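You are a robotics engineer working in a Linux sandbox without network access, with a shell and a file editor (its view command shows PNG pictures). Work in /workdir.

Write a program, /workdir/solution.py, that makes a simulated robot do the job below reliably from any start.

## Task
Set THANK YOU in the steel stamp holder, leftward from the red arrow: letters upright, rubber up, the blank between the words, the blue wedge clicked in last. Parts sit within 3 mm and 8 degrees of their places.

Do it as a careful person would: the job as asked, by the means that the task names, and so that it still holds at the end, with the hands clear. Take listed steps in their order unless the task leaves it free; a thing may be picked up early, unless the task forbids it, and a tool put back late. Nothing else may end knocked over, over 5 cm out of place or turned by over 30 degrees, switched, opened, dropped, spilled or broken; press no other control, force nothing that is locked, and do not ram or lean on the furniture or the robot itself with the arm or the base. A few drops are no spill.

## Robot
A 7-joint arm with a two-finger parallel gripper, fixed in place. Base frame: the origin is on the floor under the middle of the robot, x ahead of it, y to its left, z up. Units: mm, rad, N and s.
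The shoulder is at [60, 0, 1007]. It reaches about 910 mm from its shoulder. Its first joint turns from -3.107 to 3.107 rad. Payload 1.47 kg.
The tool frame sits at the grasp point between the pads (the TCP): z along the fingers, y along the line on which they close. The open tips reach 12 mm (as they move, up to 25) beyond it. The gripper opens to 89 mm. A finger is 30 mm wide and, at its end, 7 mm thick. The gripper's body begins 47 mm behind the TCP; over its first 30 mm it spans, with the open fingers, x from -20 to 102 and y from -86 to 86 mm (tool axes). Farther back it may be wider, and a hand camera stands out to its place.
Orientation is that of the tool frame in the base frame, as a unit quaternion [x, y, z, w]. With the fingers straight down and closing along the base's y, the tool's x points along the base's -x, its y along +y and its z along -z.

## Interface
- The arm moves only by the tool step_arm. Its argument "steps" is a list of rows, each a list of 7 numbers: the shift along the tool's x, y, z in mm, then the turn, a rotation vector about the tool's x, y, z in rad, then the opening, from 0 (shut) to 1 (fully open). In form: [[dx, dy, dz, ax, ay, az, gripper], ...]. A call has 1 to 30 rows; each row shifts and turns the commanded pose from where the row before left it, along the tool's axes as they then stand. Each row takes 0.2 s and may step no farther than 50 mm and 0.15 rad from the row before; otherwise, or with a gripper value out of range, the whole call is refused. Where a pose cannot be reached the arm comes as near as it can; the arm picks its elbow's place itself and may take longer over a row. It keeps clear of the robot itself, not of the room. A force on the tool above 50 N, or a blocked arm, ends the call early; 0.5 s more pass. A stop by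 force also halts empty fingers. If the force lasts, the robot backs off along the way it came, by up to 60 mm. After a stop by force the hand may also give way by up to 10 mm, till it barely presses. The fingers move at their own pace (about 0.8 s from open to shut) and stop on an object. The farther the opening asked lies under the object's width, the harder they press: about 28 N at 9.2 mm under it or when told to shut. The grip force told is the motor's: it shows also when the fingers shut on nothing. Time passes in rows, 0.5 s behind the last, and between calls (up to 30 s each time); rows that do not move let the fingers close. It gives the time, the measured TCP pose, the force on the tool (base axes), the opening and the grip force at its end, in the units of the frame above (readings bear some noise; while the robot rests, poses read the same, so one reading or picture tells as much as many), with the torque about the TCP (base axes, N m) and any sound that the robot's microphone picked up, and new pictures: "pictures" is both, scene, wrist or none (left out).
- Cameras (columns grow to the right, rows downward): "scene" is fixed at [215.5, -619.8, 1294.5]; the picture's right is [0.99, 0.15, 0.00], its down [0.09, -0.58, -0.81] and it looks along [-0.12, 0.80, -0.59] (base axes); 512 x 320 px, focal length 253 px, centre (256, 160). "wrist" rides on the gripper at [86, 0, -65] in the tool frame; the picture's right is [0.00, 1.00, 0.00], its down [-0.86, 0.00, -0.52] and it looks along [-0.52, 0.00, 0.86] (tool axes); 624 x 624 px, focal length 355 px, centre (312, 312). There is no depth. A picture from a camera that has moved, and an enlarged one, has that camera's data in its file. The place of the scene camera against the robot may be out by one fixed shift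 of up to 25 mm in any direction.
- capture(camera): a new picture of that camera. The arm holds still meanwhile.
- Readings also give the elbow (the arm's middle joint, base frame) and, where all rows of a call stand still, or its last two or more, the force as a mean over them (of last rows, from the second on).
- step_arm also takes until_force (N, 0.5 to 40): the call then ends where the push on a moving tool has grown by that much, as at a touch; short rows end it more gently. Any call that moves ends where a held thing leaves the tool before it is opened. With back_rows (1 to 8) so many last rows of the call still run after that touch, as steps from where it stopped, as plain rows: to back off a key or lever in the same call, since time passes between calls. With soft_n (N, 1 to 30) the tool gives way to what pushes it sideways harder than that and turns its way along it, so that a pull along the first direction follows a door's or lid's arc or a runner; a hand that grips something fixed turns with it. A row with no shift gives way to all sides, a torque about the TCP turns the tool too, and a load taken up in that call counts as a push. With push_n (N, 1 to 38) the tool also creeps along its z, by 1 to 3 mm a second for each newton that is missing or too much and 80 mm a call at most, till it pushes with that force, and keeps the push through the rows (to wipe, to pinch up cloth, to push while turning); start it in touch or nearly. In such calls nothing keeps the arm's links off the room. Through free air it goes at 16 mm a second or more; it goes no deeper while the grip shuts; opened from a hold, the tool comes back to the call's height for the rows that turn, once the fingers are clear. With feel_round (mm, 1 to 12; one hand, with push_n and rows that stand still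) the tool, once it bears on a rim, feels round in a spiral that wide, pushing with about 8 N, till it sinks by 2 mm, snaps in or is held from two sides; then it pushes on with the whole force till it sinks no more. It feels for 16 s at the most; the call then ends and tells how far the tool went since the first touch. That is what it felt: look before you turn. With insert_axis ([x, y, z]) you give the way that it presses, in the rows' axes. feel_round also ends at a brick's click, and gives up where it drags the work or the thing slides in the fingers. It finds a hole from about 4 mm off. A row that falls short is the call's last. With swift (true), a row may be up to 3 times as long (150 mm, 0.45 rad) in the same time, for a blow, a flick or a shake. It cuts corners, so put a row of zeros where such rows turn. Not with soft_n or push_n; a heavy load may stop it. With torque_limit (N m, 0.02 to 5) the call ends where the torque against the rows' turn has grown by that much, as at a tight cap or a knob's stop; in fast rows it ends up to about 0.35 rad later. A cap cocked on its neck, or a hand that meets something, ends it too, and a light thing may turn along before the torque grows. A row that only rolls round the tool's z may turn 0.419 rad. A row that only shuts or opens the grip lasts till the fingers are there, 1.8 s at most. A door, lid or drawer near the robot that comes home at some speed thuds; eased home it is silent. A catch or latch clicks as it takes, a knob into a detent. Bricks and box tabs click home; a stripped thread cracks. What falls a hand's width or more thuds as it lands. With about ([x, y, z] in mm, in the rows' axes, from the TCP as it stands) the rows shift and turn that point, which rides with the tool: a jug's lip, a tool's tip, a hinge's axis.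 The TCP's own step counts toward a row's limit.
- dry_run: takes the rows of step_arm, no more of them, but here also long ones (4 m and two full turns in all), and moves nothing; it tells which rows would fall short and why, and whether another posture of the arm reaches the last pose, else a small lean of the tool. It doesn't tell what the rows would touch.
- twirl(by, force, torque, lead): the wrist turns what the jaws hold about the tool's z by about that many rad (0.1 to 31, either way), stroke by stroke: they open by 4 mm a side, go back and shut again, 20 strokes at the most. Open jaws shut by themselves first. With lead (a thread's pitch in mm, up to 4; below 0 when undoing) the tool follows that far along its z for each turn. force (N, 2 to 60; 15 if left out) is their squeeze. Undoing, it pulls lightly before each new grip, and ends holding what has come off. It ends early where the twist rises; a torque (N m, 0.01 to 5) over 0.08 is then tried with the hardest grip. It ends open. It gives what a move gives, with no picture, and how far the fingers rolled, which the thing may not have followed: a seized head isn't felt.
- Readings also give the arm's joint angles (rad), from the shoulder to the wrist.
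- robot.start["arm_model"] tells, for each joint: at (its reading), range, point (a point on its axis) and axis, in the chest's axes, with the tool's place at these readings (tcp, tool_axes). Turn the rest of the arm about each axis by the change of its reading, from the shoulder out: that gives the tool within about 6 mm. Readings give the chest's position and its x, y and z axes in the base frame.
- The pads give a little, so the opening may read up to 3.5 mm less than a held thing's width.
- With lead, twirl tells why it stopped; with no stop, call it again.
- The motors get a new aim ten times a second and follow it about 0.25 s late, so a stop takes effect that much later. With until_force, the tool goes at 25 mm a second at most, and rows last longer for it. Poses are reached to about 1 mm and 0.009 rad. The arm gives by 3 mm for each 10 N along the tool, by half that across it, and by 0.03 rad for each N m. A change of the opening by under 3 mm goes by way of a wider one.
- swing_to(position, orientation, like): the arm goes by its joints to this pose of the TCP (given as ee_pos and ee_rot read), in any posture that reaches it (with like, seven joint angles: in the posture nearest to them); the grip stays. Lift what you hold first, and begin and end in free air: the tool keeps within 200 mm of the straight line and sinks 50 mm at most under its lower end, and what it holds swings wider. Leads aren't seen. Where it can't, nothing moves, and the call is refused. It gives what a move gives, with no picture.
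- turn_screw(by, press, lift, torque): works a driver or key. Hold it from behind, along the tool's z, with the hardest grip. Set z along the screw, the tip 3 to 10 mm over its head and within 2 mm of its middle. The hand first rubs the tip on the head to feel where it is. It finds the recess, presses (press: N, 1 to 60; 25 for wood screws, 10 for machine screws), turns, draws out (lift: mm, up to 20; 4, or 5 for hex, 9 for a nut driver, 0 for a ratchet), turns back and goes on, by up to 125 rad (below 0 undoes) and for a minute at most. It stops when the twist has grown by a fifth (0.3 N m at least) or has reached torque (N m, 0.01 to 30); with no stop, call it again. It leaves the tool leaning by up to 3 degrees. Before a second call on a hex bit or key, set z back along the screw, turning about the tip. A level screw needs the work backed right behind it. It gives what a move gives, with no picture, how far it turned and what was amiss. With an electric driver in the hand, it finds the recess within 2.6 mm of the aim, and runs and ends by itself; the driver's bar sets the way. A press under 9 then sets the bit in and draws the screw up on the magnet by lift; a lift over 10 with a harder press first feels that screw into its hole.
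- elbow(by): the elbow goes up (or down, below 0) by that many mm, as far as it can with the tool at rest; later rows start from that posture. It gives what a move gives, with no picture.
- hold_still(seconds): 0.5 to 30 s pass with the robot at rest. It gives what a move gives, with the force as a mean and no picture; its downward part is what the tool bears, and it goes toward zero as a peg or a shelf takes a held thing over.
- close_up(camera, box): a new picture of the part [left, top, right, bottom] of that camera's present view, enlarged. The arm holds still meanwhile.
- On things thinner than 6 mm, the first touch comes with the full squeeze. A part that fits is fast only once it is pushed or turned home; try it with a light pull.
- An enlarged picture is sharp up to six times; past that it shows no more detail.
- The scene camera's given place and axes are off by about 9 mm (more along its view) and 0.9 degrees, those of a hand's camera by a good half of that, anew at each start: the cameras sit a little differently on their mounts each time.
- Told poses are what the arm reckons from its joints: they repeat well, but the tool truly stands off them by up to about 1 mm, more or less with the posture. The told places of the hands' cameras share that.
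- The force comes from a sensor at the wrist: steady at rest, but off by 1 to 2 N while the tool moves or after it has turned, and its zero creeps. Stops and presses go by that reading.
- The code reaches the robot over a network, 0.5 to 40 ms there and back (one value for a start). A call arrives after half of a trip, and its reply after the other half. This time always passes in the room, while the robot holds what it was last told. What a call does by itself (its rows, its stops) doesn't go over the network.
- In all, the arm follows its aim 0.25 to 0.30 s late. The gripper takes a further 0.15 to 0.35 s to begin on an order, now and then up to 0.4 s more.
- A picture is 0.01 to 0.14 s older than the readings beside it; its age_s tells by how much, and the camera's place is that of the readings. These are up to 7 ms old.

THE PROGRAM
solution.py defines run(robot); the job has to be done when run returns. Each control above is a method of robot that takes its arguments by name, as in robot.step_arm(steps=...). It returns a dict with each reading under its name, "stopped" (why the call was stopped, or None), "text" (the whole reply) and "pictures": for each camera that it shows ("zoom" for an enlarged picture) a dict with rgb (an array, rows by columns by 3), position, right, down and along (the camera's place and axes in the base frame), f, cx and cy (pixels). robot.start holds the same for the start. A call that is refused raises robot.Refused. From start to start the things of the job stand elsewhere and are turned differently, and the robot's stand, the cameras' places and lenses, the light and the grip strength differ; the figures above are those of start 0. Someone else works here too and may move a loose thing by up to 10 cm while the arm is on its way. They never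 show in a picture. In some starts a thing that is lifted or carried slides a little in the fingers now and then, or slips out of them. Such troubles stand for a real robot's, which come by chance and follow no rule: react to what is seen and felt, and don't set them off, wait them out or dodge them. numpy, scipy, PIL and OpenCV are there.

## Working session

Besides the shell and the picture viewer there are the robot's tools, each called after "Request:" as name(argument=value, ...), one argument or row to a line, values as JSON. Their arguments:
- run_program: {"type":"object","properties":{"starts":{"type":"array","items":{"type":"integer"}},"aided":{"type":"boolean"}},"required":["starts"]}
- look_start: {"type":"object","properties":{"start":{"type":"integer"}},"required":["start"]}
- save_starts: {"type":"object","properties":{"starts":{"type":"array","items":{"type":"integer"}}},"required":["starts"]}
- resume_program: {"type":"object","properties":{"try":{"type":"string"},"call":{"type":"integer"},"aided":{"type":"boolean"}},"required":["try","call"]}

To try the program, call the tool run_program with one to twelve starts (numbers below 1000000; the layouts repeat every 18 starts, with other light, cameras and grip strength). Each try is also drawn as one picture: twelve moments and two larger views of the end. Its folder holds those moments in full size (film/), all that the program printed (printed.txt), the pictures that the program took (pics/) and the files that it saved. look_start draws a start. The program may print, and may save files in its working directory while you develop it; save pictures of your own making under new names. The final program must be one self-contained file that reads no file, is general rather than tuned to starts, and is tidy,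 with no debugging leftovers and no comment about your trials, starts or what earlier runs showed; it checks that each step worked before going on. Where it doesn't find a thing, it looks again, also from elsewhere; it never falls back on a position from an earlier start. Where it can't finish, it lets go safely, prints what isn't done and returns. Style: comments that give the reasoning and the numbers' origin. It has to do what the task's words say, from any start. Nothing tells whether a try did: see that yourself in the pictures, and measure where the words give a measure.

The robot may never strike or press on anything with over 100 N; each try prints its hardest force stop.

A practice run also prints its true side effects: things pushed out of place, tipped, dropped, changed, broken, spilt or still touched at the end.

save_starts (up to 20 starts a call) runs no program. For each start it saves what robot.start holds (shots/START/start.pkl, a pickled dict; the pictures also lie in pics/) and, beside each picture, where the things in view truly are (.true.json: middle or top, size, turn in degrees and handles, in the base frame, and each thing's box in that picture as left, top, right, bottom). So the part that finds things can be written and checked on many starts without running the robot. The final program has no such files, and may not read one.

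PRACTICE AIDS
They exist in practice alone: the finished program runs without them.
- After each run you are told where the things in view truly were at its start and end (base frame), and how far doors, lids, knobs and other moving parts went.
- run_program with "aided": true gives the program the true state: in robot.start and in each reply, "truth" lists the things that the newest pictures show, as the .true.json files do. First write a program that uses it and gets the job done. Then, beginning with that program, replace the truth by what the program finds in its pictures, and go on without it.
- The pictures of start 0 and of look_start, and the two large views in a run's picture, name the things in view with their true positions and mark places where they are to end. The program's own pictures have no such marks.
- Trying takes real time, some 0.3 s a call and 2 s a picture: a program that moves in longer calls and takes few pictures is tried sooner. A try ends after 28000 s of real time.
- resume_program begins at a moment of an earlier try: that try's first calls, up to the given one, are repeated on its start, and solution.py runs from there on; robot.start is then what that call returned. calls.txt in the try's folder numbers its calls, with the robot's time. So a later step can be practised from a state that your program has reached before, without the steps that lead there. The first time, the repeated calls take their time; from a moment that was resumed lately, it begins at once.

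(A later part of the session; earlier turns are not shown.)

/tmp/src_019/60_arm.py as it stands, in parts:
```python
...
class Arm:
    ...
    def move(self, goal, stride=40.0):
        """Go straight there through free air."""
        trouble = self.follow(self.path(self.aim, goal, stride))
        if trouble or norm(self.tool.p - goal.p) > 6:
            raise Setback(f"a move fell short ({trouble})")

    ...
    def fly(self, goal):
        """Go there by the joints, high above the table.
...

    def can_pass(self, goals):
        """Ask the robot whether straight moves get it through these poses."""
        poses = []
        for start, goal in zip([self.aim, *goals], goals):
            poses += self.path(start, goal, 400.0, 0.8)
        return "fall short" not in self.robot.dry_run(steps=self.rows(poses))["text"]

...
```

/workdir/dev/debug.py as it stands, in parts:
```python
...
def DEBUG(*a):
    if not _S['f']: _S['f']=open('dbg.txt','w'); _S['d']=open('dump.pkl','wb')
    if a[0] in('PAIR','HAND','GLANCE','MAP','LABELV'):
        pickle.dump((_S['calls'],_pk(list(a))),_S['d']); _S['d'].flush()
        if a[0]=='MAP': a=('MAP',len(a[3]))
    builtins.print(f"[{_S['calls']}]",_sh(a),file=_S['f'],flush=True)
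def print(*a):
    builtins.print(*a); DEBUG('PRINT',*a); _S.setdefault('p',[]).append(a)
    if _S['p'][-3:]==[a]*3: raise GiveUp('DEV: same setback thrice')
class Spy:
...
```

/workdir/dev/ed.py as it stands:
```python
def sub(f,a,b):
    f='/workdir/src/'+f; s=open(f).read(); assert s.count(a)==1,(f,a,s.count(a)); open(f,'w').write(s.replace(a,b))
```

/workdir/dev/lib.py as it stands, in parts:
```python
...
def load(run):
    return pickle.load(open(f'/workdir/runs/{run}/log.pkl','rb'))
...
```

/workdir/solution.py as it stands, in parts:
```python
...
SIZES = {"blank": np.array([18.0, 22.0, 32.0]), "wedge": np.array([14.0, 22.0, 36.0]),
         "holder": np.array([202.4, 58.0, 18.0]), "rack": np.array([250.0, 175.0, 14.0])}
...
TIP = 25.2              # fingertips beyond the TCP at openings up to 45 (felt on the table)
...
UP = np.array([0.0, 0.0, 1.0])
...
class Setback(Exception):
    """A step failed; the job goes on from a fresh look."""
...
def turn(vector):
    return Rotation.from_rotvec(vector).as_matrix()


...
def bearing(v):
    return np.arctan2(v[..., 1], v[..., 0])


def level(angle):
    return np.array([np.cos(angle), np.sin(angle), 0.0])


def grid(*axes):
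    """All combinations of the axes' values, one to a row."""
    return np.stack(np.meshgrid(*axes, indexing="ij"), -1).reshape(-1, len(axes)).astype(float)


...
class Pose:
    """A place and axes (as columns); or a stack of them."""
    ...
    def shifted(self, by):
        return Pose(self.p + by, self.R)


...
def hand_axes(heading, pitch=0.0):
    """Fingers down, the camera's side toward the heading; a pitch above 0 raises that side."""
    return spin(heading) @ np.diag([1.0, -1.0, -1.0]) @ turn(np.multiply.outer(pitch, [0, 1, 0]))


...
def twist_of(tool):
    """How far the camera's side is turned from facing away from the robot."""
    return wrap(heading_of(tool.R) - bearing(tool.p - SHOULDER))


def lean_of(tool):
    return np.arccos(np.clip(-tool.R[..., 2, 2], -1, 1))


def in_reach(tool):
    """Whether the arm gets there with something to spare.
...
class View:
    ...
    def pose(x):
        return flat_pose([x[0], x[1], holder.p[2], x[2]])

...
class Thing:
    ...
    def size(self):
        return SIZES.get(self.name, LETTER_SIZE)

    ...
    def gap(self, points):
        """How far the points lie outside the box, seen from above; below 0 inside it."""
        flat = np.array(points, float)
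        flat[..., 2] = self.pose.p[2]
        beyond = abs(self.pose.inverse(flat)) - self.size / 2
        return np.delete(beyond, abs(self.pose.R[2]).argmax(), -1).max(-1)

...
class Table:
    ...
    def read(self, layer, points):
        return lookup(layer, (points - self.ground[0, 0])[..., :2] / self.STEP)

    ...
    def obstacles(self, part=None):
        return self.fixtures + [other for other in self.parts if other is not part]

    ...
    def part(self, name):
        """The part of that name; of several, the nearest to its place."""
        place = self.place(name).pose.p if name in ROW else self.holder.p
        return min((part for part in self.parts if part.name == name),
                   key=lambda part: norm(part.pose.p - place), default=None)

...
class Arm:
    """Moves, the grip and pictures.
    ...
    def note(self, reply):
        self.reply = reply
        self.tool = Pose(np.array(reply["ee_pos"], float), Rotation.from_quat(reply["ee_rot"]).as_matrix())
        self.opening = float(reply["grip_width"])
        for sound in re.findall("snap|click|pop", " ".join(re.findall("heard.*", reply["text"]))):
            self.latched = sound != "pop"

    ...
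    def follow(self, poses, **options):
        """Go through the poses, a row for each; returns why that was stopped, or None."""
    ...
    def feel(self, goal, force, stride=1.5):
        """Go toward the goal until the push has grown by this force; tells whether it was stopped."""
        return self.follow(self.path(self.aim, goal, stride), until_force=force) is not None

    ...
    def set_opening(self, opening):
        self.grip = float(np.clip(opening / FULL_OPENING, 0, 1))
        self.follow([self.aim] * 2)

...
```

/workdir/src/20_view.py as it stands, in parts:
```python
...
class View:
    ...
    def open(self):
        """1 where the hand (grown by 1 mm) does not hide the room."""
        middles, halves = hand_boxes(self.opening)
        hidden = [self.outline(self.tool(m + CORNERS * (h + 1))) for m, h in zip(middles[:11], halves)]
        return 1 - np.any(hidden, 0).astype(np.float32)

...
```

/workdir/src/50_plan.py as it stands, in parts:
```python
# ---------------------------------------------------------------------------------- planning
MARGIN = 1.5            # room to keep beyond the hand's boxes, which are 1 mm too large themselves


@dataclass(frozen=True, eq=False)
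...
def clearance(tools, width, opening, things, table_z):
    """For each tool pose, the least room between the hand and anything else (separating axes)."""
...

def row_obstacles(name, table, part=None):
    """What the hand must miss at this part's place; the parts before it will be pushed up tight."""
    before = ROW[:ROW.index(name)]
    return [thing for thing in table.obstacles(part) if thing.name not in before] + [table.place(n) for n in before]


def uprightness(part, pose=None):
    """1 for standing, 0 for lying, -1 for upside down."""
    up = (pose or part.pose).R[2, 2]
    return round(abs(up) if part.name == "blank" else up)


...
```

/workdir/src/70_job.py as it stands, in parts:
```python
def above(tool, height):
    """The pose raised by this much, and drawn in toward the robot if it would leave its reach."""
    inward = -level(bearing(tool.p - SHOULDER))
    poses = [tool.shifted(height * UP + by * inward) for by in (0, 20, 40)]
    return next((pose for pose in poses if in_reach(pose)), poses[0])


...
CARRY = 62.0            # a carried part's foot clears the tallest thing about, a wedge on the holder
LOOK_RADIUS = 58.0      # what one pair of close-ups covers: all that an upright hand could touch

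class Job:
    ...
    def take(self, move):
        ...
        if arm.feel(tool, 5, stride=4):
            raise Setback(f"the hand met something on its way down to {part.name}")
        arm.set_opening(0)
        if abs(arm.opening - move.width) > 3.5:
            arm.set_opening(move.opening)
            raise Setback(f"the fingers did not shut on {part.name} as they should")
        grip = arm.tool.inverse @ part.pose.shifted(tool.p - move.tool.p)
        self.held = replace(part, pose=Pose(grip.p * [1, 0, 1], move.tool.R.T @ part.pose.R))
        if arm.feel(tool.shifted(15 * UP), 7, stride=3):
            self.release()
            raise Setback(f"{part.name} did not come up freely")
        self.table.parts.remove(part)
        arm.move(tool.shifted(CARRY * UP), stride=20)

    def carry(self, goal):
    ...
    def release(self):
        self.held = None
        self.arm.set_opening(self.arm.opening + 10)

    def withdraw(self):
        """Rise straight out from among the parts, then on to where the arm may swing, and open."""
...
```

```bash
cd /workdir && cp dev/pry.py dev/pry_claw.py && cat > dev/pry.py <<'EOF'


def show(tag,arm):
    r=arm.reply
    w=[(*map(int,t['centre']),int(t['yaw']),t['tilt']) for t in r.get('truth',[]) if 'letter y' in t['name'] or 'rack' in t['name']]
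    DEBUG('X',tag,round(r['time']),round(time.time()-W0),((arm.tool.p-T0.p)@T0.R).round(1),(np.array(r['wrist_force'])@T0.R).round(1),(np.array(r['ft_torque'])@T0.R).round(2),str(w),r['stopped'] and r['stopped'][:45])
def run(robot):
    global T0,W0
    W0=time.time()
    arm=Arm(Spy(robot)); arm.grip=34/89
    R=arm.tool.R; T0=Pose(np.array([733.3,127.1,784.1])-R@[0,0,25.2],R)
    arm.feel(T0.shifted(-8*UP),5,stride=4)
    show('down',arm)
    arm.set_opening(0)
    show('shut',arm)
    for k in range(6):
        arm.follow([arm.aim.shifted(1*UP)]*4); show('up',arm)
    for k in range(30):
        arm.note(arm.robot.hold_still(seconds=30))
        if k%2==0:
            arm.follow([arm.aim]*2); show(k,arm)
EOF
cat src/*.py dev/debug.py dev/pry.py > solution.py
```

```text
(no output)
```

Request:
resume_program(
  try="023_start26",
  call=305,
  aided=true,
)

```text
start 26: the program ran to its end; ended at 1419 s after 54 calls; force stops 0; side effects: type y is still touched; picture: runs/029_start26/film.png
truly, at the start (base frame, mm): letter t block middle [528.0, 222.0, 769.0], turned 140.0 degrees; letter h block middle [447.0, 236.0, 777.0], turned 99.0 degrees; letter a block middle [601.0, 3.0, 777.0], turned 98.0 degrees; letter n block middle [750.0, -19.0, 777.0], turned 140.0 degrees; letter k block middle [499.0, 182.0, 777.0], turned 119.0 degrees; blank stamp block middle [753.0, -89.0, 776.0], turned -59.0 degrees; letter y block middle [733.0, 128.0, 786.0], turned 45.0 degrees; letter o block middle [633.0, 232.0, 785.0], turned -45.0 degrees; letter u block middle [541.0, 32.0, 777.0], turned 99.0 degrees; blue wedge middle [842.0, 45.0, 778.0], turned 103.0 degrees; steel stamp holder middle [488.0, 347.0, 769.0], turned -45.0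 degrees; letter f block middle [546.0, 144.0, 785.0], turned -45.0 degrees; letter l block middle [667.0, 198.0, 785.0], turned -45.0 degrees; letter e block middle [658.0, 120.0, 785.0], turned -45.0 degrees; letter stamp rack middle [658.0, 120.0, 767.0], turned -45.0 degrees
truly, at the end (base frame, mm): letter t block middle [548.0, 293.0, 783.0], turned -45.0 degrees; letter h block middle [535.0, 306.0, 783.0], turned 135.0 degrees; letter a block middle [522.0, 319.0, 783.0], turned -45.0 degrees; letter y block middle [733.0, 128.0, 791.0], turned 44.0 degrees; letter o block middle [635.0, 233.0, 788.0], turned -46.0 degrees; letter u block middle [541.0, 32.0, 777.0], turned 99.0 degrees; letter e block middle [657.0, 121.0, 787.0], turned -46.0 degrees; letter stamp rack middle [658.0, 121.0, 769.0], turned -46.0 degrees; letter l block middle [668.0, 198.0, 788.0], turned -46.0 degrees; printed box card middle [823.0, 229.0, 762.0], turned -63.0 degrees; letter f block middle [546.0, 146.0, 786.0], turned -46.0 degrees; kraft paper offcut middle [884.0, 234.0, 760.0], its own corners [[867.0, 242.0, 760.0], [887.0, 215.0, 760.0], [903.0, 226.0, 760.0], [880.0, 252.0, 760.0]], 100% lying open; red painted card middle [926.0, 314.0, 770.0], turned 41.0 degrees; glue bottle middle [799.0, 425.0, 781.0], turned -172.0 degrees; steel stamp holder middle [488.0, 346.0, 769.0], turned -45.0 degrees; grey craft mat middle [742.0, 460.0, 761.0], turned -45.0 degrees
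```

```bash
cd /workdir && grep "\] X" runs/029*/dbg.txt | cut -c1-220
```

```text
[1] X down 479 4 [ 0.5 -0.5  7.2] [0.  0.3 0. ] [ 0.04 -0.    0.  ] [(733, 128, 786, 45, 0), (658, 120, 767, -45, 0)] None
[2] X shut 481 5 [ 0.5 -0.5  7.1] [0.  0.3 0.1] [ 0.02  0.01 -0.11] [(733, 128, 786, 45, 0), (658, 120, 767, -45, 0)] None
[3] X up 482 8 [ 0.3 -0.5  7.1] [-0.1  0.4  1.8] [ 0.01  0.01 -0.07] [(733, 128, 786, 45, 0), (657, 120, 767, -45, 0)] None
[4] X up 483 9 [ 0.2 -0.5  6.3] [-0.2  0.1  2.5] [-0.02  0.02 -0.07] [(733, 128, 787, 45, 0), (658, 120, 768, -45, 0)] None
[5] X up 485 12 [ 0.4 -0.3  5.2] [-0.1  0.2  2.4] [-0.03  0.06 -0.05] [(733, 128, 788, 45, 0), (658, 121, 768, -45, 1)] None
[6] X up 486 14 [ 0.5 -0.4  4.2] [-0.1  0.   3.3] [-0.06  0.06 -0.03] [(734, 128, 789, 45, 1), (658, 121, 769, -45, 1)] None
[7] X up 488 16 [ 0.1 -0.3  3.2] [-0.  -0.1  3.1] [-0.05  0.04 -0.03] [(733, 128, 790, 45, 1), (658, 121, 769, -45, 1)] None
[8] X up 489 18 [ 0.1 -0.   2.3] [0.4 0.2 3.2] [-0.03  0.04 -0.02] [(733, 128, 791, 44, 1), (658, 121, 770, -46, 1)] None
[10] X 0 520 59 [ 0.1 -0.1  2.2] [0.1 0.4 2.7] [ 0.05 -0.02 -0.04] [(733, 128, 791, 44, 1), (658, 121, 770, -46, 2)] None
[13] X 2 582 138 [ 0.1 -0.1  2.1] [0.1 0.1 2.9] [ 0.01 -0.02 -0.03] [(733, 128, 791, 44, 1), (658, 121, 770, -46, 2)] None
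[16] X 4 644 215 [ 0.1 -0.1  2.1] [-0.1  0.1  2.8] [-0.   -0.01 -0.03] [(733, 128, 791, 44, 1), (658, 121, 770, -46, 2)] None
[19] X 6 706 295 [ 0.1 -0.1  2.1] [0.  0.1 2.8] [ 0.01 -0.01 -0.03] [(733, 128, 791, 44, 1), (658, 121, 770, -46, 2)] None
[22] X 8 768 367 [ 0.1 -0.1  2.1] [0.1 0.1 3. ] [ 0.01 -0.04 -0.03] [(733, 128, 791, 44, 1), (658, 121, 769, -46, 2)] None
[25] X 10 830 438 [ 0.1 -0.1  2.1] [0. 0. 3.] [-0.02 -0.02 -0.02] [(733, 128, 791, 44, 1), (658, 121, 769, -46, 2)] None
[28] X 12 892 507 [ 0.1 -0.1  2.1] [0.1 0.1 2.9] [-0.01 -0.05 -0.02] [(733, 128, 791, 44, 1), (658, 121, 769, -46, 2)] None
[31] X 14 954 580 [ 0.1 -0.1  2.1] [0.  0.  2.9] [-0.02 -0.04 -0.01] [(733, 128, 791, 44, 1), (658, 121, 769, -46, 1)] None
[34] X 16 1016 647 [ 0.1 -0.1  2.1] [ 0.1 -0.   2.9] [ 0.01 -0.04 -0.02] [(733, 128, 791, 44, 1), (658, 121, 769, -46, 1)] None
[37] X 18 1078 714 [ 0.1 -0.1  2.1] [-0.1  0.1  2.9] [ 0.03 -0.01  0.  ] [(733, 128, 791, 44, 1), (658, 121, 769, -46, 1)] None
[40] X 20 1140 778 [ 0.1 -0.1  2.1] [-0.1  0.   3. ] [-0.   -0.01 -0.01] [(733, 128, 791, 44, 1), (658, 121, 769, -46, 1)] None
[43] X 22 1202 849 [ 0.1 -0.1  2.1] [0. 0. 3.] [-0.01 -0.03 -0.01] [(733, 128, 791, 44, 1), (658, 121, 769, -46, 1)] None
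[46] X 24 1264 907 [ 0.1 -0.1  2.1] [0.  0.  2.8] [-0.01 -0.04  0.  ] [(733, 128, 791, 44, 1), (658, 121, 769, -46, 1)] None
[49] X 26 1326 956 [ 0.1 -0.1  2.1] [ 0.1 -0.1  3. ] [-0.02 -0.04  0.  ] [(733, 128, 791, 44, 1), (658, 121, 769, -46, 1)] None
[52] X 28 1388 1015 [ 0.1 -0.1  2.1] [ 0.1 -0.1  2.7] [-0.01 -0.02  0.01] [(733, 128, 791, 44, 1), (658, 121, 769, -46, 1)] None
```

```bash
cd /workdir && cat > dev/pry.py <<'EOF'


def show(tag,arm):
    r=arm.reply
    w=[(*map(int,t['centre']),int(t['yaw']),t['tilt']) for t in r.get('truth',[]) if 'letter y' in t['name'] or 'rack' in t['name']]
    DEBUG('X',tag,round(r['time']),round(time.time()-W0),f"{np.degrees(lean_of(arm.tool)):.1f}",((arm.tool.p-T0.p)@T0.R).round(1),(np.array(r['wrist_force'])@T0.R).round(1),(np.array(r['ft_torque'])@T0.R).round(2),r['grip_force'],str(w),r['stopped'] and r['stopped'][:45])
def run(robot):
    global T0,W0
    W0=time.time()
    arm=Arm(Spy(robot)); arm.grip=34/89
    R=arm.tool.R; T0=Pose(np.array([733.3,127.1,784.1])-R@[6,0,25.2],R)
    arm.feel(T0.shifted(-9*UP),5,stride=4)
    show('down',arm)
    arm.set_opening(0)
    show('shut',arm)
    for j in range(60):
        arm.note(arm.robot.step_arm(steps=[[0,0,0,0,.0003,0,0]]*30,about=[-15,0,TIP],push_n=6,pictures='none'))
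        if j%3==2: show(j,arm)
    arm.aim=arm.tool
    arm.feel(arm.aim.shifted(8*UP),14); show('up',arm)
    arm.follow([arm.aim]*3); show('rest',arm)
EOF
cat src/*.py dev/debug.py dev/pry.py > solution.py
```

```text
(no output)
```

Request:
resume_program(
  try="023_start26",
  call=305,
  aided=true,
)

```text
start 26: the program ran to its end; ended at 878 s after 65 calls; force stops 0; side effects: type y is still touched; picture: runs/030_start26/film.png
truly, at the start (base frame, mm): letter t block middle [528.0, 222.0, 769.0], turned 140.0 degrees; letter h block middle [447.0, 236.0, 777.0], turned 99.0 degrees; letter a block middle [601.0, 3.0, 777.0], turned 98.0 degrees; letter n block middle [750.0, -19.0, 777.0], turned 140.0 degrees; letter k block middle [499.0, 182.0, 777.0], turned 119.0 degrees; blank stamp block middle [753.0, -89.0, 776.0], turned -59.0 degrees; letter y block middle [733.0, 128.0, 786.0], turned 45.0 degrees; letter o block middle [633.0, 232.0, 785.0], turned -45.0 degrees; letter u block middle [541.0, 32.0, 777.0], turned 99.0 degrees; blue wedge middle [842.0, 45.0, 778.0], turned 103.0 degrees; steel stamp holder middle [488.0, 347.0, 769.0], turned -45.0 degrees; letter f block middle [546.0, 144.0, 785.0], turned -45.0 degrees; letter l block middle [667.0, 198.0, 785.0], turned -45.0 degrees; letter e block middle [658.0, 120.0, 785.0], turned -45.0 degrees; letter stamp rack middle [658.0, 120.0, 767.0], turned -45.0 degrees
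truly, at the end (base frame, mm): letter y block middle [730.0, 126.0, 792.0], turned 45.0 degrees; letter o block middle [634.0, 232.0, 787.0], turned -45.0 degrees; letter u block middle [541.0, 32.0, 777.0], turned 99.0 degrees; blue wedge middle [842.0, 45.0, 778.0], turned 103.0 degrees; letter e block middle [657.0, 121.0, 787.0], turned -45.0 degrees; letter stamp rack middle [657.0, 121.0, 768.0], turned -45.0 degrees; letter l block middle [667.0, 198.0, 787.0], turned -45.0 degrees; printed box card middle [823.0, 229.0, 762.0], turned -63.0 degrees; letter f block middle [545.0, 145.0, 786.0], turned -45.0 degrees; kraft paper offcut middle [884.0, 234.0, 760.0], its own corners [[867.0, 242.0, 760.0], [887.0, 215.0, 760.0], [903.0, 226.0, 760.0], [880.0, 252.0, 760.0]], 100% lying open; dyed paper strip middle [845.0, 342.0, 765.0], its own corners [[835.0, 305.0, 768.0], [853.0, 301.0, 770.0], [855.0, 381.0, 762.0], [855.0, 381.0, 762.0]], 100% lying open; red painted card middle [926.0, 314.0, 770.0], turned 41.0 degrees; wide paper strip middle [860.0, 368.0, 762.0], its own corners [[781.0, 331.0, 762.0], [800.0, 305.0, 762.0], [939.0, 409.0, 762.0], [918.0, 429.0, 762.0]], 100% lying open; dyed paper strip middle [853.0, 381.0, 763.0], its own corners [[842.0, 417.0, 762.0], [848.0, 343.0, 765.0], [865.0, 344.0, 765.0], [859.0, 420.0, 762.0]], 100% lying open; dyed paper strip middle [867.0, 401.0, 762.0], its own corners [[853.0, 445.0, 762.0], [863.0, 354.0, 762.0], [882.0, 357.0, 762.0], [868.0, 447.0, 762.0]], 100% lying open; steel stamp holder middle [488.0, 346.0, 769.0], turned -45.0 degrees
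```

```bash
cd /workdir && grep "\] X" runs/030*/dbg.txt | cut -c1-220
```

```text
[1] X down 479 3 0.0 [-0.5 -0.3  9.8] [0.  0.1 0. ] [ 0.01 -0.    0.  ] 0.00 [(733, 128, 786, 45, 0), (658, 120, 767, -45, 0)] None
[2] X shut 481 5 0.1 [-0.6 -0.4  9.8] [-0.2  0.1 -0.1] [ 0.04 -0.02 -0.12] 27.70 [(733, 128, 786, 45, 0), (658, 120, 767, -45, 0)] None
[5] X 2 500 34 1.3 [-0.3  0.   9.8] [ 0.3  0.1 -5.3] [ 0.02 -0.35 -0.02] 28.10 [(734, 128, 786, 45, 0), (659, 121, 767, -45, 0)] None
[8] X 5 520 68 3.0 [-0.9  0.   9.5] [-0.1 -0.4 -6.7] [ 0.01 -0.44 -0.23] 27.80 [(734, 128, 786, 45, 1), (659, 121, 767, -45, 0)] None
[11] X 8 540 105 4.7 [-1.4  0.2  9.2] [ 0.4 -0.2 -5.2] [ 0.01 -0.38 -0.03] 27.80 [(734, 128, 786, 45, 1), (659, 121, 767, -45, 0)] None
[14] X 11 560 143 6.9 [-2.6  0.1  8.7] [-0.2 -0.7 -6.6] [ 0.06 -0.43 -0.01] 27.80 [(734, 128, 787, 45, 2), (659, 121, 767, -45, 0)] None
[17] X 14 579 182 8.3 [-3.5 -0.1  8.5] [ 0.6 -0.4 -5.5] [-0.06 -0.47 -0.24] 28.10 [(734, 128, 787, 45, 2), (659, 121, 767, -45, 0)] None
[20] X 17 599 218 10.1 [-4.   0.3  8. ] [-0.5 -0.9 -6.4] [ 0.04 -0.41  0.02] 27.30 [(734, 128, 787, 45, 2), (659, 121, 767, -45, 0)] None
[23] X 20 619 257 12.3 [-5.2 -0.   7.5] [-0.  -0.1 -6.5] [ 0.16 -0.45 -0.23] 27.80 [(734, 128, 787, 45, 3), (659, 121, 767, -45, 0)] None
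[26] X 23 639 294 13.8 [-6.  -0.   7.3] [-0.6 -0.4 -6.8] [ 0.04 -0.41 -0.24] 27.70 [(734, 128, 787, 45, 3), (659, 121, 767, -45, 0)] None
[29] X 26 658 332 15.6 [-6.6  0.2  7. ] [-0.6 -0.9 -6.8] [ 0.05 -0.44 -0.01] 28.50 [(734, 128, 787, 45, 4), (659, 121, 767, -45, 0)] None
[32] X 29 678 369 17.5 [-7.5  0.1  6.8] [-0.7 -0.6 -6.8] [ 0.02 -0.47 -0.22] 27.70 [(734, 128, 788, 45, 4), (659, 121, 767, -45, 0)] None
[35] X 32 698 407 19.3 [-8.4  0.3  6.8] [-0.  -0.6 -5.6] [ 0.02 -0.42 -0.02] 27.60 [(733, 127, 788, 45, 5), (659, 121, 767, -45, 0)] None
[38] X 35 718 444 21.0 [-9.1  0.3  6.5] [-0.8 -0.9 -6.7] [ 0.03 -0.36 -0.03] 28.00 [(733, 127, 788, 45, 5), (659, 121, 767, -45, 0)] None
[41] X 38 737 476 22.9 [-10.6   0.3   6.4] [-0.8 -1.  -6.6] [ 0.02 -0.42 -0.01] 28.00 [(733, 127, 788, 45, 5), (658, 121, 767, -45, 0)] None
[44] X 41 757 509 24.9 [-11.5   0.3   6.3] [-0.7 -1.  -6.9] [ 0.07 -0.43 -0.02] 27.40 [(733, 127, 788, 45, 6), (658, 121, 767, -45, 0)] None
[47] X 44 777 540 26.9 [-12.1   0.1   6.4] [ 0.3 -0.1 -5.7] [ 0.07 -0.37 -0.07] 27.60 [(733, 127, 788, 45, 7), (658, 121, 767, -45, 0)] None
[50] X 47 796 573 28.7 [-13.1   0.3   6.1] [ 0.4 -0.1 -5.6] [ 0.04 -0.37 -0.05] 28.40 [(733, 127, 789, 45, 7), (658, 121, 767, -45, 0)] None
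[53] X 50 816 603 30.6 [-14.4   0.1   6.3] [-0.6 -0.7 -7.2] [ 0.1  -0.36 -0.09] 27.80 [(732, 126, 789, 45, 8), (658, 121, 767, -45, 0)] None
[56] X 53 836 634 32.1 [-15.1   0.1   6.3] [-0.6  0.1 -6.8] [ 0.19 -0.31 -0.22] 27.50 [(732, 126, 789, 45, 9), (658, 121, 767, -45, 0)] None
[59] X 56 856 670 33.9 [-16.    0.1   6.1] [-0.6 -0.6 -7.3] [ 0.08 -0.27 -0.04] 28.60 [(732, 126, 790, 45, 11), (658, 121, 767, -45, 0)] None
[62] X 59 875 704 36.1 [-17.    0.3   6.2] [-0.4 -0.4 -7.2] [ 0.05 -0.34 -0.03] 27.60 [(731, 125, 790, 45, 12), (658, 121, 767, -45, 0)] None
[63] X up 877 707 36.1 [-17.8  -0.6   5. ] [-0.4 -0.1  2.8] [ 0.01 -0.01 -0.02] 27.60 [(730, 125, 791, 45, 12), (657, 120, 768, -45, 0)] None
[64] X rest 878 709 36.0 [-17.6  -0.5   3.9] [-0.4  0.1  2.7] [ 0.03 -0.03 -0.06] 28.20 [(730, 126, 792, 45, 12), (657, 121, 768, -45, 1)] None
```

```bash
cd /workdir && cat src/40_parts.py; python3 - <<'EOF'
import json,glob
for s in (8,16):
    for f in glob.glob(f'shots/{s}/pics/*scene*.true.json'):
        d=json.load(open(f))
        d=d if isinstance(d,list) else d.get('things',d)
        for t in d:
            if 'block' in t['name'] or 'rack' in t['name'] or 'wedge' in t['name'] or 'holder' in t['name']: print(s,t['name'],t.get('centre'),t.get('yaw'))
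EOF
```

```text
# ---------------------------------------------------------------------------------- the parts
@dataclass(frozen=True, eq=False)
class Thing:
    """A box on the table.  A wooden part that does not show its letter is named "block"."""
    name: str
    pose: Pose

    @property
    def size(self):
        return SIZES.get(self.name, LETTER_SIZE)

    def corners(self, grown=0.0):
        return self.pose(CORNERS * (self.size / 2 + grown))

    def gap(self, points):
        """How far the points lie outside the box, seen from above; below 0 inside it."""
        flat = np.array(points, float)
        flat[..., 2] = self.pose.p[2]
        beyond = abs(self.pose.inverse(flat)) - self.size / 2
        return np.delete(beyond, abs(self.pose.R[2]).argmax(), -1).max(-1)

    def twins(self):
        """Its poses that look the same."""
        signs = [(1, 1, 1)]
        if self.name in ("H", "N", "O", "block", "blank", "wedge"):
            signs += [(-1, -1, 1)]
        if self.name == "blank":
            signs += [(1, -1, -1), (-1, 1, -1)]
        return [Pose(self.pose.p, self.pose.R * sign) for sign in signs]


FACE_POINTS = grid(np.linspace(-7.5, 7.5, 16), np.linspace(-9.5, 9.5, 20), [16.5])
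RESTS = [np.eye(3), turn([0, np.pi / 2, 0]), turn([np.pi / 2, 0, 0])]      # standing, and lying two ways


@lru_cache(None)
def rubber_patterns():
    """Each stamp's brightness at FACE_POINTS: dark strokes, 2.8 wide, mirrored in 10.4 by 14.4."""
    return np.array([np.tanh(stroke_distance(FACE_POINTS[:, :2], letter, (5.2, -7.2), (-10.4, 14.4)) - 1.4)
                     for letter in STAMPS])


def face_judge(view, letter=None):
    """A function that rates poses by how well the rubber face matches this letter, or each one."""
    image = np.log(blur(view.rgb[..., 0], 2.0) + 12)
    patterns = rubber_patterns()[STAMPS.index(letter)] if letter else rubber_patterns()
    return lambda poses: correlation(view.sample(image, poses(FACE_POINTS)), patterns)


NORMALS = np.vstack([np.eye(3), -np.eye(3)])
SIDE_POINTS = np.array([n + np.roll(grid([0], *[np.linspace(-0.8, 0.8, 5)] * 2), i, 1)
                        for i, n in enumerate(NORMALS)])
EDGE_SIDES = np.array([(i, j) for i, j in itertools.combinations(range(6), 2) if j != i + 3])
EDGE_POINTS = np.array([a + b + np.outer(np.linspace(-0.85, 0.85, 8), np.cross(a, b))
                        for a, b in NORMALS[EDGE_SIDES]])


def unhidden(view, others, near=None):
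    """1 where neither the hand nor a top of these parts shows, nor a side in front of `near`."""
    seen = view.open.copy()
    for other, normal in itertools.product(others, NORMALS):
        side, outward = other.corners(0.3)[CORNERS @ normal > 0], other.pose.R @ normal
        hides = outward[2] > 0.7 or near is not None and outward @ (near - side[0]) < 0
        if hides and outward @ (view.eye.p - side[0]) > 0:
            seen[view.outline(side)] = 0
    return seen


class BoxJudge:
    """Rates poses of a part by the colour that it covers and by the edges along its outline."""

    def __init__(self, view, name, near, seen, cover=-np.inf, wood="wood"):
        """A letter counts as its wood and its rubber face.  What lies below `cover` is out of sight."""
        self.view, self.seen, self.cover, self.scale = view, seen, cover, view.scale(near)
        self.half = SIZES["wedge" if name == "wedge" else "blank"] / 2
        self.middle = self.half - SIZES.get(name, LETTER_SIZE) / 2
        self.taper = TAPER * (name == "wedge")
        self.face = face_judge(view, name) if name in list(STAMPS) else lambda poses: 0
        own = view.colours["blue" if name == "wedge" else wood]
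        self.coloured = own if name == "wedge" else own + view.colours["rubber"]
        self.vote = blur((own + self.coloured - 1) * seen, 1.2 * self.scale)
        shade = np.log(blur(view.rgb[..., 1], 0.35 * self.scale) + 6)
        self.look = np.dstack([shade, 3 * blur(view.tint, 0.35 * self.scale)])

    def shaped(self, points):
        """Points of the plain box, drawn in where the wedge's foot tapers."""
        return self.middle + points * (1 - np.multiply.outer(ramp(points[..., 2], -10, -18), [self.taper, 0, 0]))

    def rays(self, poses, points):
        """From these points of the box to the camera, in the box's axes."""
        return poses.inverse(self.view.eye.p[None]) - self.middle - points * self.half

    def facing(self, poses):
        """For each side, the cosine of the angle at which the camera sees it."""
        rays = self.rays(poses, NORMALS)
        return np.maximum((rays * NORMALS).sum(-1) / norm(rays), 0)

    def area(self, poses, image):
        """The image summed over what the box covers, in square mm."""
        points = poses(self.shaped(SIDE_POINTS * self.half).reshape(-1, 3))
        sides = self.facing(poses) * np.tile(4 * self.half.prod() / self.half, 2)
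        weights = np.repeat(sides / 25, 25, 1) * (points[..., 2] > self.cover)
        return (weights * self.view.sample(image, points)).sum(1)

    def edges(self, poses):
        """The share of the edges in view along which the picture has a step."""
        normals = NORMALS[EDGE_SIDES]
        # A rounded edge is seen where the ray grazes it.
        slopes = abs((self.rays(poses, normals.sum(1))[:, :, None] * normals).sum(-1, keepdims=True))
        outward = (slopes * normals[:, ::-1]).sum(2, keepdims=True)
        points = self.shaped(EDGE_POINTS * (self.half - ROUNDING)) + ROUNDING * outward / norm(outward)[..., None]
        points = poses(points.reshape(len(points), -1, 3)).reshape(points.shape)
        pixels = self.view.pixels(points)
        along = pixels[:, :, -1] - pixels[:, :, 0]
        across = (along[..., ::-1] * [1, -1] * (0.5 * self.scale / (norm(along) + 1e-6))[..., None])[:, :, None]
        seen = lookup(self.seen, pixels) * (points[..., 2] > self.cover)
        steps = (lookup(self.look, pixels + across) - lookup(self.look, pixels - across)) * seen[..., None]
        step = norm(steps.sum(2)) / (seen.sum(2) + 0.5)
        weights = norm(along) * seen.mean(2) * (self.facing(poses)[:, EDGE_SIDES].max(-1) > 0)
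        return (weights * step / (step + 0.12)).sum(1) / (weights.sum(1) + 1e-6)

    def lines(self, poses):
        return self.edges(poses) + 0.5 * self.face(poses)

    def colour(self, poses):
        return self.area(poses, self.vote) / 600

    def __call__(self, poses):
        return self.colour(poses) + self.lines(poses)

    def fill(self, pose, unseen=0.0):
        """The share of its area that has its colours; out of sight it tends to `unseen`."""
        good, whole = (self.area(pose[None], image)[0] for image in (self.coloured * self.seen, self.seen))
        return (good + 20 * unseen) / (whole + 20)

    def agrees(self, pose):
        """True boxes fill over 0.87 of their area and show 0.45 of their edges; flat scraps do not."""
        return (self.area(pose[None], self.seen)[0] > 150 and self.fill(pose, unseen=1) > 0.8
                and self.edges(pose[None])[0] > 0.4)


def settle(judge, pose, shifts, turns, axes=np.eye(3)):
    """The best pose near this one, and its rating; it may shift along and turn about the axes."""
    spread = np.r_[shifts, turns]
    free = np.diag(spread)[spread > 0]

    def poses(guesses):
        x = guesses @ free
        return Pose(pose.p + x[..., :3] @ axes.T, turn(x[..., 3:] @ axes.T) @ pose.R)

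    # The slight pull toward the start only decides where the picture does not.
    best, rating = climb(lambda guesses: judge(poses(guesses)) - 0.001 * norm(guesses) ** 2,
                         np.zeros(len(free)), np.ones(len(free)), rounds=3 * len(free), crowd=28 * len(free))
    return poses(best), rating


def settle_pair(judges, pose, reach):
    """Settle in each of two pictures.  They agree to about 1 mm; at a wrong level by 3 or more."""
    (a, first), (b, second) = (settle(judge, pose, [reach, reach, 0], [0, 0, reach / 10]) for judge in judges)
    twist = turn_vector(b.R @ a.R.T)
    discord = norm(a.p - b.p) ** 2 + norm(10 * twist) ** 2
    return Pose((a.p + b.p) / 2, turn(twist / 2) @ a.R), (first + second) / 2 - 0.006 * discord


def flat_guesses(centre, axes, offsets, yaws):
    x = grid(offsets, offsets, [0], yaws)
    return Pose(centre + x[:, :3], spin(x[:, 3]) @ axes)


def read_letter(views, spot, supports, others):
    """A new letter that stands within 9 mm of the spot on one of these levels, or None."""
    found = []
    for floor, _ in supports:
        guesses = flat_guesses(np.r_[spot[:2], floor + LETTER_SIZE[2] / 2], np.eye(3),
                               np.linspace(-9, 9, 15), np.radians(np.arange(0, 360, 10)))
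        for other in others:
            guesses = guesses[other.gap(guesses.p) > 1]
        ratings = np.mean([face_judge(view)(guesses) for view in views], 0)
        found += [(ratings[:, i].max(), letter, guesses[ratings[:, i].argmax()]) for i, letter in enumerate(STAMPS)]
    fits = [(*settle_pair([face_judge(view, letter) for view in views], guess, 1.2), letter)
            for _, letter, guess in sorted(found, key=lambda f: -f[0])[:3]]
    pose, rating, letter = max(fits, key=lambda fit: fit[1])
    DEBUG("letter", spot, [(f[2], round(f[1], 3)) for f in fits])
    return Thing(letter, pose) if rating > 0.8 else None       # a true letter rates 0.86 to 0.99


def intrusion(poses, size, others, floor):
    """How deep a box in each pose would reach into another part or under the floor."""
    depths = [floor - poses.p[:, 2] + abs(poses.R[:, 2]) @ size / 2]
    for other in others:
        a, b = other.pose.inverse @ poses, poses.inverse @ other.pose
        depths.append(np.hstack([(other.size + abs(a.R) @ size) / 2 - abs(a.p),
                                 (size + abs(b.R) @ other.size) / 2 - abs(b.p)]).min(1))
    return np.max(depths, 0)


def fit_box(views, spot, supports, name, others):
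    """The wooden ("blank") or blue ("wedge") box within 9 mm of the spot, or None."""
    size, fits = SIZES[name], []
    seen = [unhidden(view, others, spot) for view in views]

    def solid(*judges):
        return lambda poses: (np.mean([judge(poses) for judge in judges], 0)
                              - 0.1 * np.maximum(intrusion(poses, size, others, min(supports)[0]) - 0.7, 0))

    for floor, cover in supports:
        judges = [BoxJudge(view, name, spot, mask, cover) for view, mask in zip(views, seen)]
        rough = solid(*(judge.colour for judge in judges))
        for rest in RESTS:
            guesses = flat_guesses(np.r_[spot[:2], floor + abs(rest[2]) @ size / 2], rest,
                                   np.arange(-9, 9.1, 2.25), np.radians(np.arange(0, 180, 10)))
            guess = guesses[rough(guesses).argmax()]
            # A standing box is nearly square from above, so the quarter turn is tried as well.
            for quarter in (0, np.pi / 2) if rest is RESTS[0] else (0,):
                fit = settle_pair([solid(judge) for judge in judges], Pose(guess.p, spin(quarter) @ guess.R), 1.6)
                fits.append((*fit, judges))
    fits.sort(key=lambda fit: -fit[1])
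    pose, rating, judges = fits[0]

    # A fallen box may lean on something; that is believed only if it fits clearly better.
    leaning, lean_rating = max((settle(solid(*judges), fit[0], [2.5, 2.5, 4], [0.2] * 3) for fit in fits[:3]),
                               key=lambda fit: fit[1])
    DEBUG(name, spot, [round(f[1], 2) for f in fits], round(lean_rating, 2), leaning.R[2], leaning.p - pose.p, [np.r_[j.fill(q), j.edges(q[None])] for q in (pose, leaning) for j in judges])
    if lean_rating > rating + 0.12 and (abs(leaning.R[2]).max() < 0.99 or leaning.p[2] > pose.p[2] + 5):
        pose = leaning
    return Thing(name, pose) if all(judge.agrees(pose) for judge in judges) else None


def sort_out_wood(views, box, others):
    """Tell the standing blank from a block that is down; the block's z is turned to its rubber."""
    pose = box.pose
    if abs(pose.R[2, 2]) < 0.8:
        def rubber_at(end):
            strip = pose(grid(np.linspace(-8, 8, 9), np.linspace(-10, 10, 11), [end * 16.5, end * 17.5]))
            strip = strip[strip[:, 2] > strip[:, 2].max() - 5]
            return sum(view.sample(view.tint[..., 0] - 0.45 * view.tint[..., 1], strip)
                       @ view.sample(unhidden(view, others, pose.p), strip) for view in views)

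        DEBUG("ends", rubber_at(1), rubber_at(-1))
        return Thing("block", pose if rubber_at(1) > rubber_at(-1) else Pose(pose.p, pose.R * [1, -1, -1]))
    upward = Pose(pose.p, pose.R * ([1, 1, 1] if pose.R[2, 2] > 0 else [1, -1, -1]))
    if max(view.sample(view.colours["wood"], upward(FACE_POINTS)).mean() for view in views) < 0.6:
        return Thing("block", upward)
    # On its head a letter block differs from the blank by the black print on its sides.
    for view, side in itertools.product(views, (1, -1)):
        points = upward(grid(np.linspace(-7, 7, 29), [11 * side], np.linspace(-6, 7, 14)))
        ray = view.eye.p - points[0]
        seen = view.sample(unhidden(view, others, pose.p), points).min() > 0.9
        if seen and side * upward.R[:, 1] @ ray > 0.15 * norm(ray):
            shade = view.sample(blur(view.rgb[..., 0], 1.0), points).reshape(29, 14)
            darkness = np.percentile(shade / np.minimum(shade[:2].mean(0), shade[-2:].mean(0)), 10)
            DEBUG("print", darkness)
            if darkness < 0.7:
                return Thing("block", Pose(upward.p, upward.R * [1, -1, -1]))
    return Thing("blank", upward)


def sort_out_wedge(views, box, others, table):
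    """Turn the wedge's z away from its tapered foot: on its head it would not click in."""
    judges = [BoxJudge(view, "wedge", box.pose.p, unhidden(view, others, box.pose.p), table.cover(box.pose.p))
              for view in views]
    fits = [settle_pair(judges, Pose(box.pose.p, box.pose.R * sign), 1.0) for sign in ([1, 1, 1], [1, -1, -1])]
    # The right way wins by 0.02 or more, but on the wide side by 0.005: there what was known counts too.
    known = table.part("wedge")
    hint = known.pose.R[:, 2] * (box.gap(known.pose.p) < 0) if known else np.zeros(3)
    DEBUG("foot", [(f[0].R[:, 2], round(f[1], 3)) for f in fits])
    return Thing("wedge", max(fits, key=lambda fit: fit[1] + 0.005 * hint @ fit[0].R[:, 2])[0])


def refit_held(view, part):
    """The held part's pose, as it may have slid or tipped along the pads; None if it is not seen."""
    judge = BoxJudge(view, part.name, part.pose.p, np.ones_like(view.open), wood="shaded wood")
    axes = view.tool.R

    def likely(poses):
        # One picture tells depth and pitch only to 2 mm and 3 degrees, so the known pose is favoured.
        change = norm(((poses.p - part.pose.p) @ axes)[:, ::2]) ** 2 + 450 * ((poses.R - part.pose.R) ** 2).sum((1, 2))
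        return judge.lines(poses) - 0.03 * np.log1p(change)

    # Colour finds it from afar, but reads too small in the fingers' shade; lines have the last word.
    starts = [settle(judge, part.pose, [reach, 0.4, reach], [0, reach / 20, 0], axes)[0] for reach in (1, 3, 6)]
    fits = [settle(likely, start, [1, 0.3, 1], [0, 0.03, 0], axes) for start in [part.pose, *starts]]
    pose, _ = max(fits, key=lambda fit: fit[1] + judge.fill(fit[0]))
    DEBUG("fits", [(round(f[1], 2), round(judge.fill(f[0]), 2)) for f in fits])
    return pose if judge.fill(pose) > 0.6 else None


def peaks(values, points, least):
    """The points of a sheet where the values, taken over about a part's width, peak; best first."""
    step = norm(points[0, 1] - points[0, 0])
    soft = blur(values.astype(np.float32), 4.5 / step)
    tops = (soft >= cv2.dilate(soft, disc(7 / step))) & (soft > least)
    return points[tops][np.argsort(-soft[tops])]


def disc(radius):
    return cv2.getStructuringElement(cv2.MORPH_ELLIPSE, (2 * round(radius) + 1,) * 2)


def find_parts(views, centre, radius, table):
    """All parts within the radius of the centre, from a pair of close-ups."""
    span = np.arange(-radius - 15, radius + 15.1)
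    ground = sheet(centre[0] + span, centre[1] + span, centre[2])
    supports, tried = table.supports, []
    parts = [part for part in table.parts if norm((part.pose.p - centre)[:2]) > radius]

    def spots(colour, heights, least, reach):
        """Places, not yet explained, where both pictures show the colour at one of these heights."""
        images = [view.colours[colour] * unhidden(view, parts) for view in views]
        solid = [np.min([view.sample(image, ground + z * UP) for view, image in zip(views, images)], 0)
                 for z in heights]
        near = [p for p in peaks(np.max(solid, 0), ground, least) if norm(p - centre) < reach]
        for p in near[:8]:
            if all(part.gap(p) > 2 for part in parts) and all(norm(p - q) > 3 for c, q in tried if c == colour):
                tried.append((colour, p))
                yield p

    # Letters side by side make one spot, so the search is repeated with those found masked out.
    known = -1
    while known < len(parts):
        known = len(parts)
        for spot in spots("rubber", (34, 41, 48), 0.45, radius + 9):
            parts += filter(None, [read_letter(views, spot, supports(spot), parts)])
    for spot in spots("blue", (12, 25, 38), 0.55, radius):
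        box = fit_box(views, spot, supports(spot), "wedge", parts)
        if box:
            parts.append(sort_out_wedge(views, box, parts, table))
    for spot in spots("wood", (12, 25, 38), 0.6, radius):
        box = fit_box(views, spot, supports(spot), "blank", parts)
        if box:
            parts.append(sort_out_wood(views, box, parts))
    return [part for part in parts if norm((part.pose.p - centre)[:2]) < radius]


8 letter t block [528.0, 222.0, 769.0] 140.0
8 letter h block [447.0, 236.0, 777.0] 99.0
8 letter a block [601.0, 3.0, 777.0] 98.0
8 letter n block [750.0, -19.0, 777.0] 140.0
8 letter k block [499.0, 182.0, 777.0] 119.0
8 blank stamp block [753.0, -89.0, 776.0] -59.0
8 letter y block [733.0, 128.0, 786.0] 45.0
8 letter o block [633.0, 232.0, 785.0] -45.0
8 letter u block [541.0, 32.0, 777.0] 99.0
8 blue wedge [842.0, 45.0, 778.0] 103.0
8 steel stamp holder [488.0, 347.0, 769.0] -45.0
8 letter f block [546.0, 144.0, 785.0] -45.0
16 letter t block [720.0, -3.0, 777.0] 120.0
16 letter h block [666.0, 199.0, 785.0] -45.0
16 letter a block [430.0, 200.0, 777.0] -26.0
16 letter n block [475.0, 110.0, 777.0] -177.0
16 letter k block [656.0, 121.0, 786.0] -135.0
16 blank stamp block [533.0, 75.0, 776.0] 100.0
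16 letter y block [410.0, 291.0, 777.0] 54.0
16 letter o block [645.0, -29.0, 777.0] 143.0
16 letter u block [554.0, 300.0, 777.0] -168.0
16 blue wedge [782.0, 31.0, 778.0] 4.0
16 steel stamp holder [453.0, 382.0, 769.0] -45.0
16 letter f block [511.0, 180.0, 785.0] -45.0
16 letter l block [632.0, 233.0, 785.0] -45.0
16 letter e block [622.0, 156.0, 785.0] -45.0
16 letter stamp rack [622.0, 156.0, 767.0] -45.0
```

```bash
cd /workdir && grep -v "\] X\|true" runs/030*/dbg.txt | cut -c1-260 | tail; tail -5 runs/030*/calls.txt | cut -c1-400
```

```text
366 862.2 s step_arm
367 868.8 s step_arm
368 875.4 s step_arm
369 877.2 s step_arm
370 878.4 s step_arm
```

```bash
cd /workdir && python3 - <<'EOF'
exec(open('dev/ed.py').read())
sub('60_arm.py','''    def can_pass(self, goals):''','''    def weigh(self):
        """The downward force on the tool at rest."""
        self.follow([self.aim] * 4)
        return -self.reply["wrist_force"][2]

    def tip_over(self, corner, angle):
        """Bear down on this point of the hand and pitch about it for 6 s; gives the torque met, in N m."""
        self.note(self.robot.step_arm(steps=[[0, 0, 0, 0, angle / 30, 0, self.grip]] * 30,
                                      about=corner.tolist(), push_n=6, pictures="none"))
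        self.aim = self.tool
        torque = self.reply["ft_torque"] - np.cross(self.tool.R @ corner / 1000, self.reply["wrist_force"])
        return abs(torque @ self.tool.R[:, 1])

    def can_pass(self, goals):''')
sub('50_plan.py','''def row_obstacles(''','''def prying_grasp(part, table):
    """An upright grasp with the fingertips on the rack, and the tips' corner over which the hand can tip.

    The corner is 24 from the letter's middle; the rack reaches 25 or more beyond any pocket's.
    """
    top = np.r_[part.pose.p[:2], table.z + SIZES["rack"][2]]
    things = [thing for thing in table.obstacles(part) if thing is not table.rack]
    options = []
    for side, way in grid([1, -1], [1, -1]):
        heading, corner = bearing(part.pose.R[:, 1]) + side * np.pi / 2, np.array([-15 * way, 0, TIP])
        pivot, axes = top - 24 * way * level(heading), hand_axes(heading, way * np.linspace(0, PRY_STROKE, 6))
        tools = Pose(pivot - axes @ corner, axes)
        if in_reach(tools).all() and clearance(tools, part.size[1], part.size[1] + 10, things, table.z).min() > 0:
            options.append((table.rack.gap(pivot) + 10 * abs(twist_of(tools[0])), tools[0], corner))
    if not options:
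        raise Setback(f"there is no room to pry {part.name} out")
    return min(options, key=lambda option: option[0])[1:]


def row_obstacles(''')
sub('50_plan.py','''which are 1 mm too large themselves
''','''which are 1 mm too large themselves
PRY_STROKE = 0.5        # how far the hand tips to pry a letter out of its pocket
''')
sub('70_job.py','''        arm.set_opening(0)
        if abs(arm.opening - move.width) > 3.5:''','''        in_rack = self.table.rack and self.table.rack.gap(part.pose.p) < 0
        tare = arm.weigh() if in_rack else 0.0
        arm.set_opening(0)
        if abs(arm.opening - move.width) > 3.5:''')
sub('70_job.py','''        if arm.feel(tool.shifted(15 * UP), 7, stride=3):
            self.release()
            raise Setback(f"{part.name} did not come up freely")
        self.table.parts.remove(part)
        arm.move(tool.shifted(CARRY * UP), stride=20)
''','''        if arm.feel(tool.shifted(12 * UP), 7, stride=3) or in_rack and arm.weigh() > tare + RACK_SHARE:
            arm.feel(tool, 9)
            self.release()
            if in_rack and uprightness(part) == 1:
                self.pry(part)
            raise Setback(f"{part.name} did not come up freely")
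        self.table.parts.remove(part)
        arm.move(tool.shifted(CARRY * UP), stride=20)

    def pry(self, part):
        """Draw out a letter that is jammed crosswise in its pocket, as a claw hammer draws a nail.

        The rack stands loose, so the fingertips' corners hold it down while the hand tips over them.
        Under all the pull that the pads can give, the letter yields by only 0.01 mm a second.
        """
        arm = self.arm
        start, corner = prying_grasp(part, self.table)
        way, step = -np.sign(corner[0]), 0.004
        self.withdraw()
        arm.fly(above(start, 130))
        for _ in range(3):
            arm.set_opening(part.size[1] + 10)
            arm.move(start.shifted(40 * UP), stride=20)
            arm.feel(start.shifted(UP), 5, stride=3)
            tare, torques = arm.weigh(), []
            arm.set_opening(0)
            # A jammed letter resists with 0.25 to 0.4 N m; single readings stray by 0.1.
            while len(torques) < 8 or np.mean(torques[-3:]) > 0.1 and len(torques) * step < PRY_STROKE:
                torques.append(arm.tip_over(corner, way * step))
                if len(torques) % 5 == 0: DEBUG("PRY", len(torques), np.array(torques[-5:]), np.degrees(lean_of(arm.tool)), arm.reply["stopped"])
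            # Its near edge, 15 from the corner, leaves the pocket when the letter has tipped by about 0.35.
            tipped = turn([0, way * min(0.35 - len(torques) * step, 0), 0])
            grip = Pose(corner - tipped @ corner, tipped) @ start.inverse @ part.pose
            if not arm.feel(arm.aim.shifted(15 * UP), 14, stride=3) and arm.weigh() < tare + RACK_SHARE:
                self.table.parts.remove(part)
                self.held = replace(part, pose=grip)
                return
            arm.feel(arm.aim.shifted(-15 * UP), 7)
''')
sub('70_job.py','''LOOK_RADIUS = 58.0 ''','''RACK_SHARE = 1.5        # a part weighs 0.1 N; one that brings the rack along, 3 N or more
LOOK_RADIUS = 58.0 ''')
EOF
cat src/*.py dev/debug.py > solution.py && python3 -c "import solution"
```

```text
(no output)
```

```bash
cd /workdir && python3 - <<'EOF'
exec(open('dev/ed.py').read())
sub('70_job.py','''        for _ in range(3):
            arm.set_opening(part.size[1] + 10)
            arm.move(start''','''        arm.set_opening(part.size[1] + 10)
        for _ in range(3):
            arm.move(start''')
sub('70_job.py','''            arm.feel(arm.aim.shifted(-15 * UP), 7)
''','''            arm.feel(arm.aim.shifted(-15 * UP), 7)
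            self.release()
''')
EOF
cat src/*.py dev/debug.py > solution.py && python3 -c "import solution"
```

```text
(no output)
```

Request:
run_program(
  starts=[34],
  aided=true,
)

```text
start 34: the program ran to its end; ended at 1431 s after 787 calls; force stops 0; side effects: none; picture: runs/031_start34/film.png
truly, at the start (base frame, mm): letter t block middle [720.0, -3.0, 777.0], turned 120.0 degrees; letter h block middle [666.0, 199.0, 785.0], turned -45.0 degrees; letter a block middle [430.0, 200.0, 777.0], turned -26.0 degrees; letter n block middle [475.0, 110.0, 777.0], turned -177.0 degrees; letter k block middle [656.0, 121.0, 786.0], turned -135.0 degrees; blank stamp block middle [533.0, 75.0, 776.0], turned 100.0 degrees; letter y block middle [410.0, 291.0, 777.0], turned 54.0 degrees; letter o block middle [645.0, -29.0, 777.0], turned 143.0 degrees; letter u block middle [554.0, 300.0, 777.0], turned -168.0 degrees; blue wedge middle [782.0, 31.0, 778.0], turned 4.0 degrees
truly, at the end (base frame, mm): letter t block middle [513.0, 331.0, 783.0], turned -44.0 degrees; letter h block middle [501.0, 344.0, 783.0], turned -44.0 degrees; letter a block middle [488.0, 357.0, 783.0], turned -44.0 degrees; letter n block middle [475.0, 369.0, 783.0], turned -44.0 degrees; blank stamp block middle [533.0, 75.0, 776.0], turned 100.0 degrees; letter y block middle [410.0, 291.0, 777.0], turned 54.0 degrees; letter o block middle [645.0, -29.0, 777.0], turned 143.0 degrees; letter u block middle [569.0, 306.0, 777.0], turned -138.0 degrees; blue wedge middle [782.0, 31.0, 778.0], turned 4.0 degrees
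truly, parts that move: inner tile bottom flap turns from 180 (shut) to 0 (open) degrees: 12.1 at the start, 12.1 to 12.1 on the way, 12.1 at the end; inner tile left flap turns from 180 (shut) to 0 (open) degrees: 16.1 at the start, 16.1 to 16.1 on the way, 16.1 at the end; outer tile bottom flap turns from 180 (shut) to 0 (open) degrees: 10.1 at the start, 10.1 to 10.1 on the way, 10.1 at the end; outer tile right flap turns from 180 (shut) to 0 (open) degrees: 14.1 at the start, 14.1 to 14.1 on the way, 14.1 at the end; outer tile left flap turns from 180 (shut) to 0 (open) degrees: 9.1 at the start, 9.1 to 9.1 on the way, 9.1 at the end; inner tile right flap turns from 180 (shut) to 0 (open) degrees: 28.1 at the start, 28.1 to 28.1 on the way, 28.1 at the end; inner tile top flap turns from 180 (shut) to 0 (open) degrees: 34 at the start, 34 to 34 on the way, 34 at the end
Looking again: K did not come up freely.
Looking again: block did not come up freely.
Looking again: K is not found.
Looking again: K is not found.
Looking again: K is not found.
Not finished: DEV: same setback thrice.  Not set: K, blank, Y, O, U, wedge.
```

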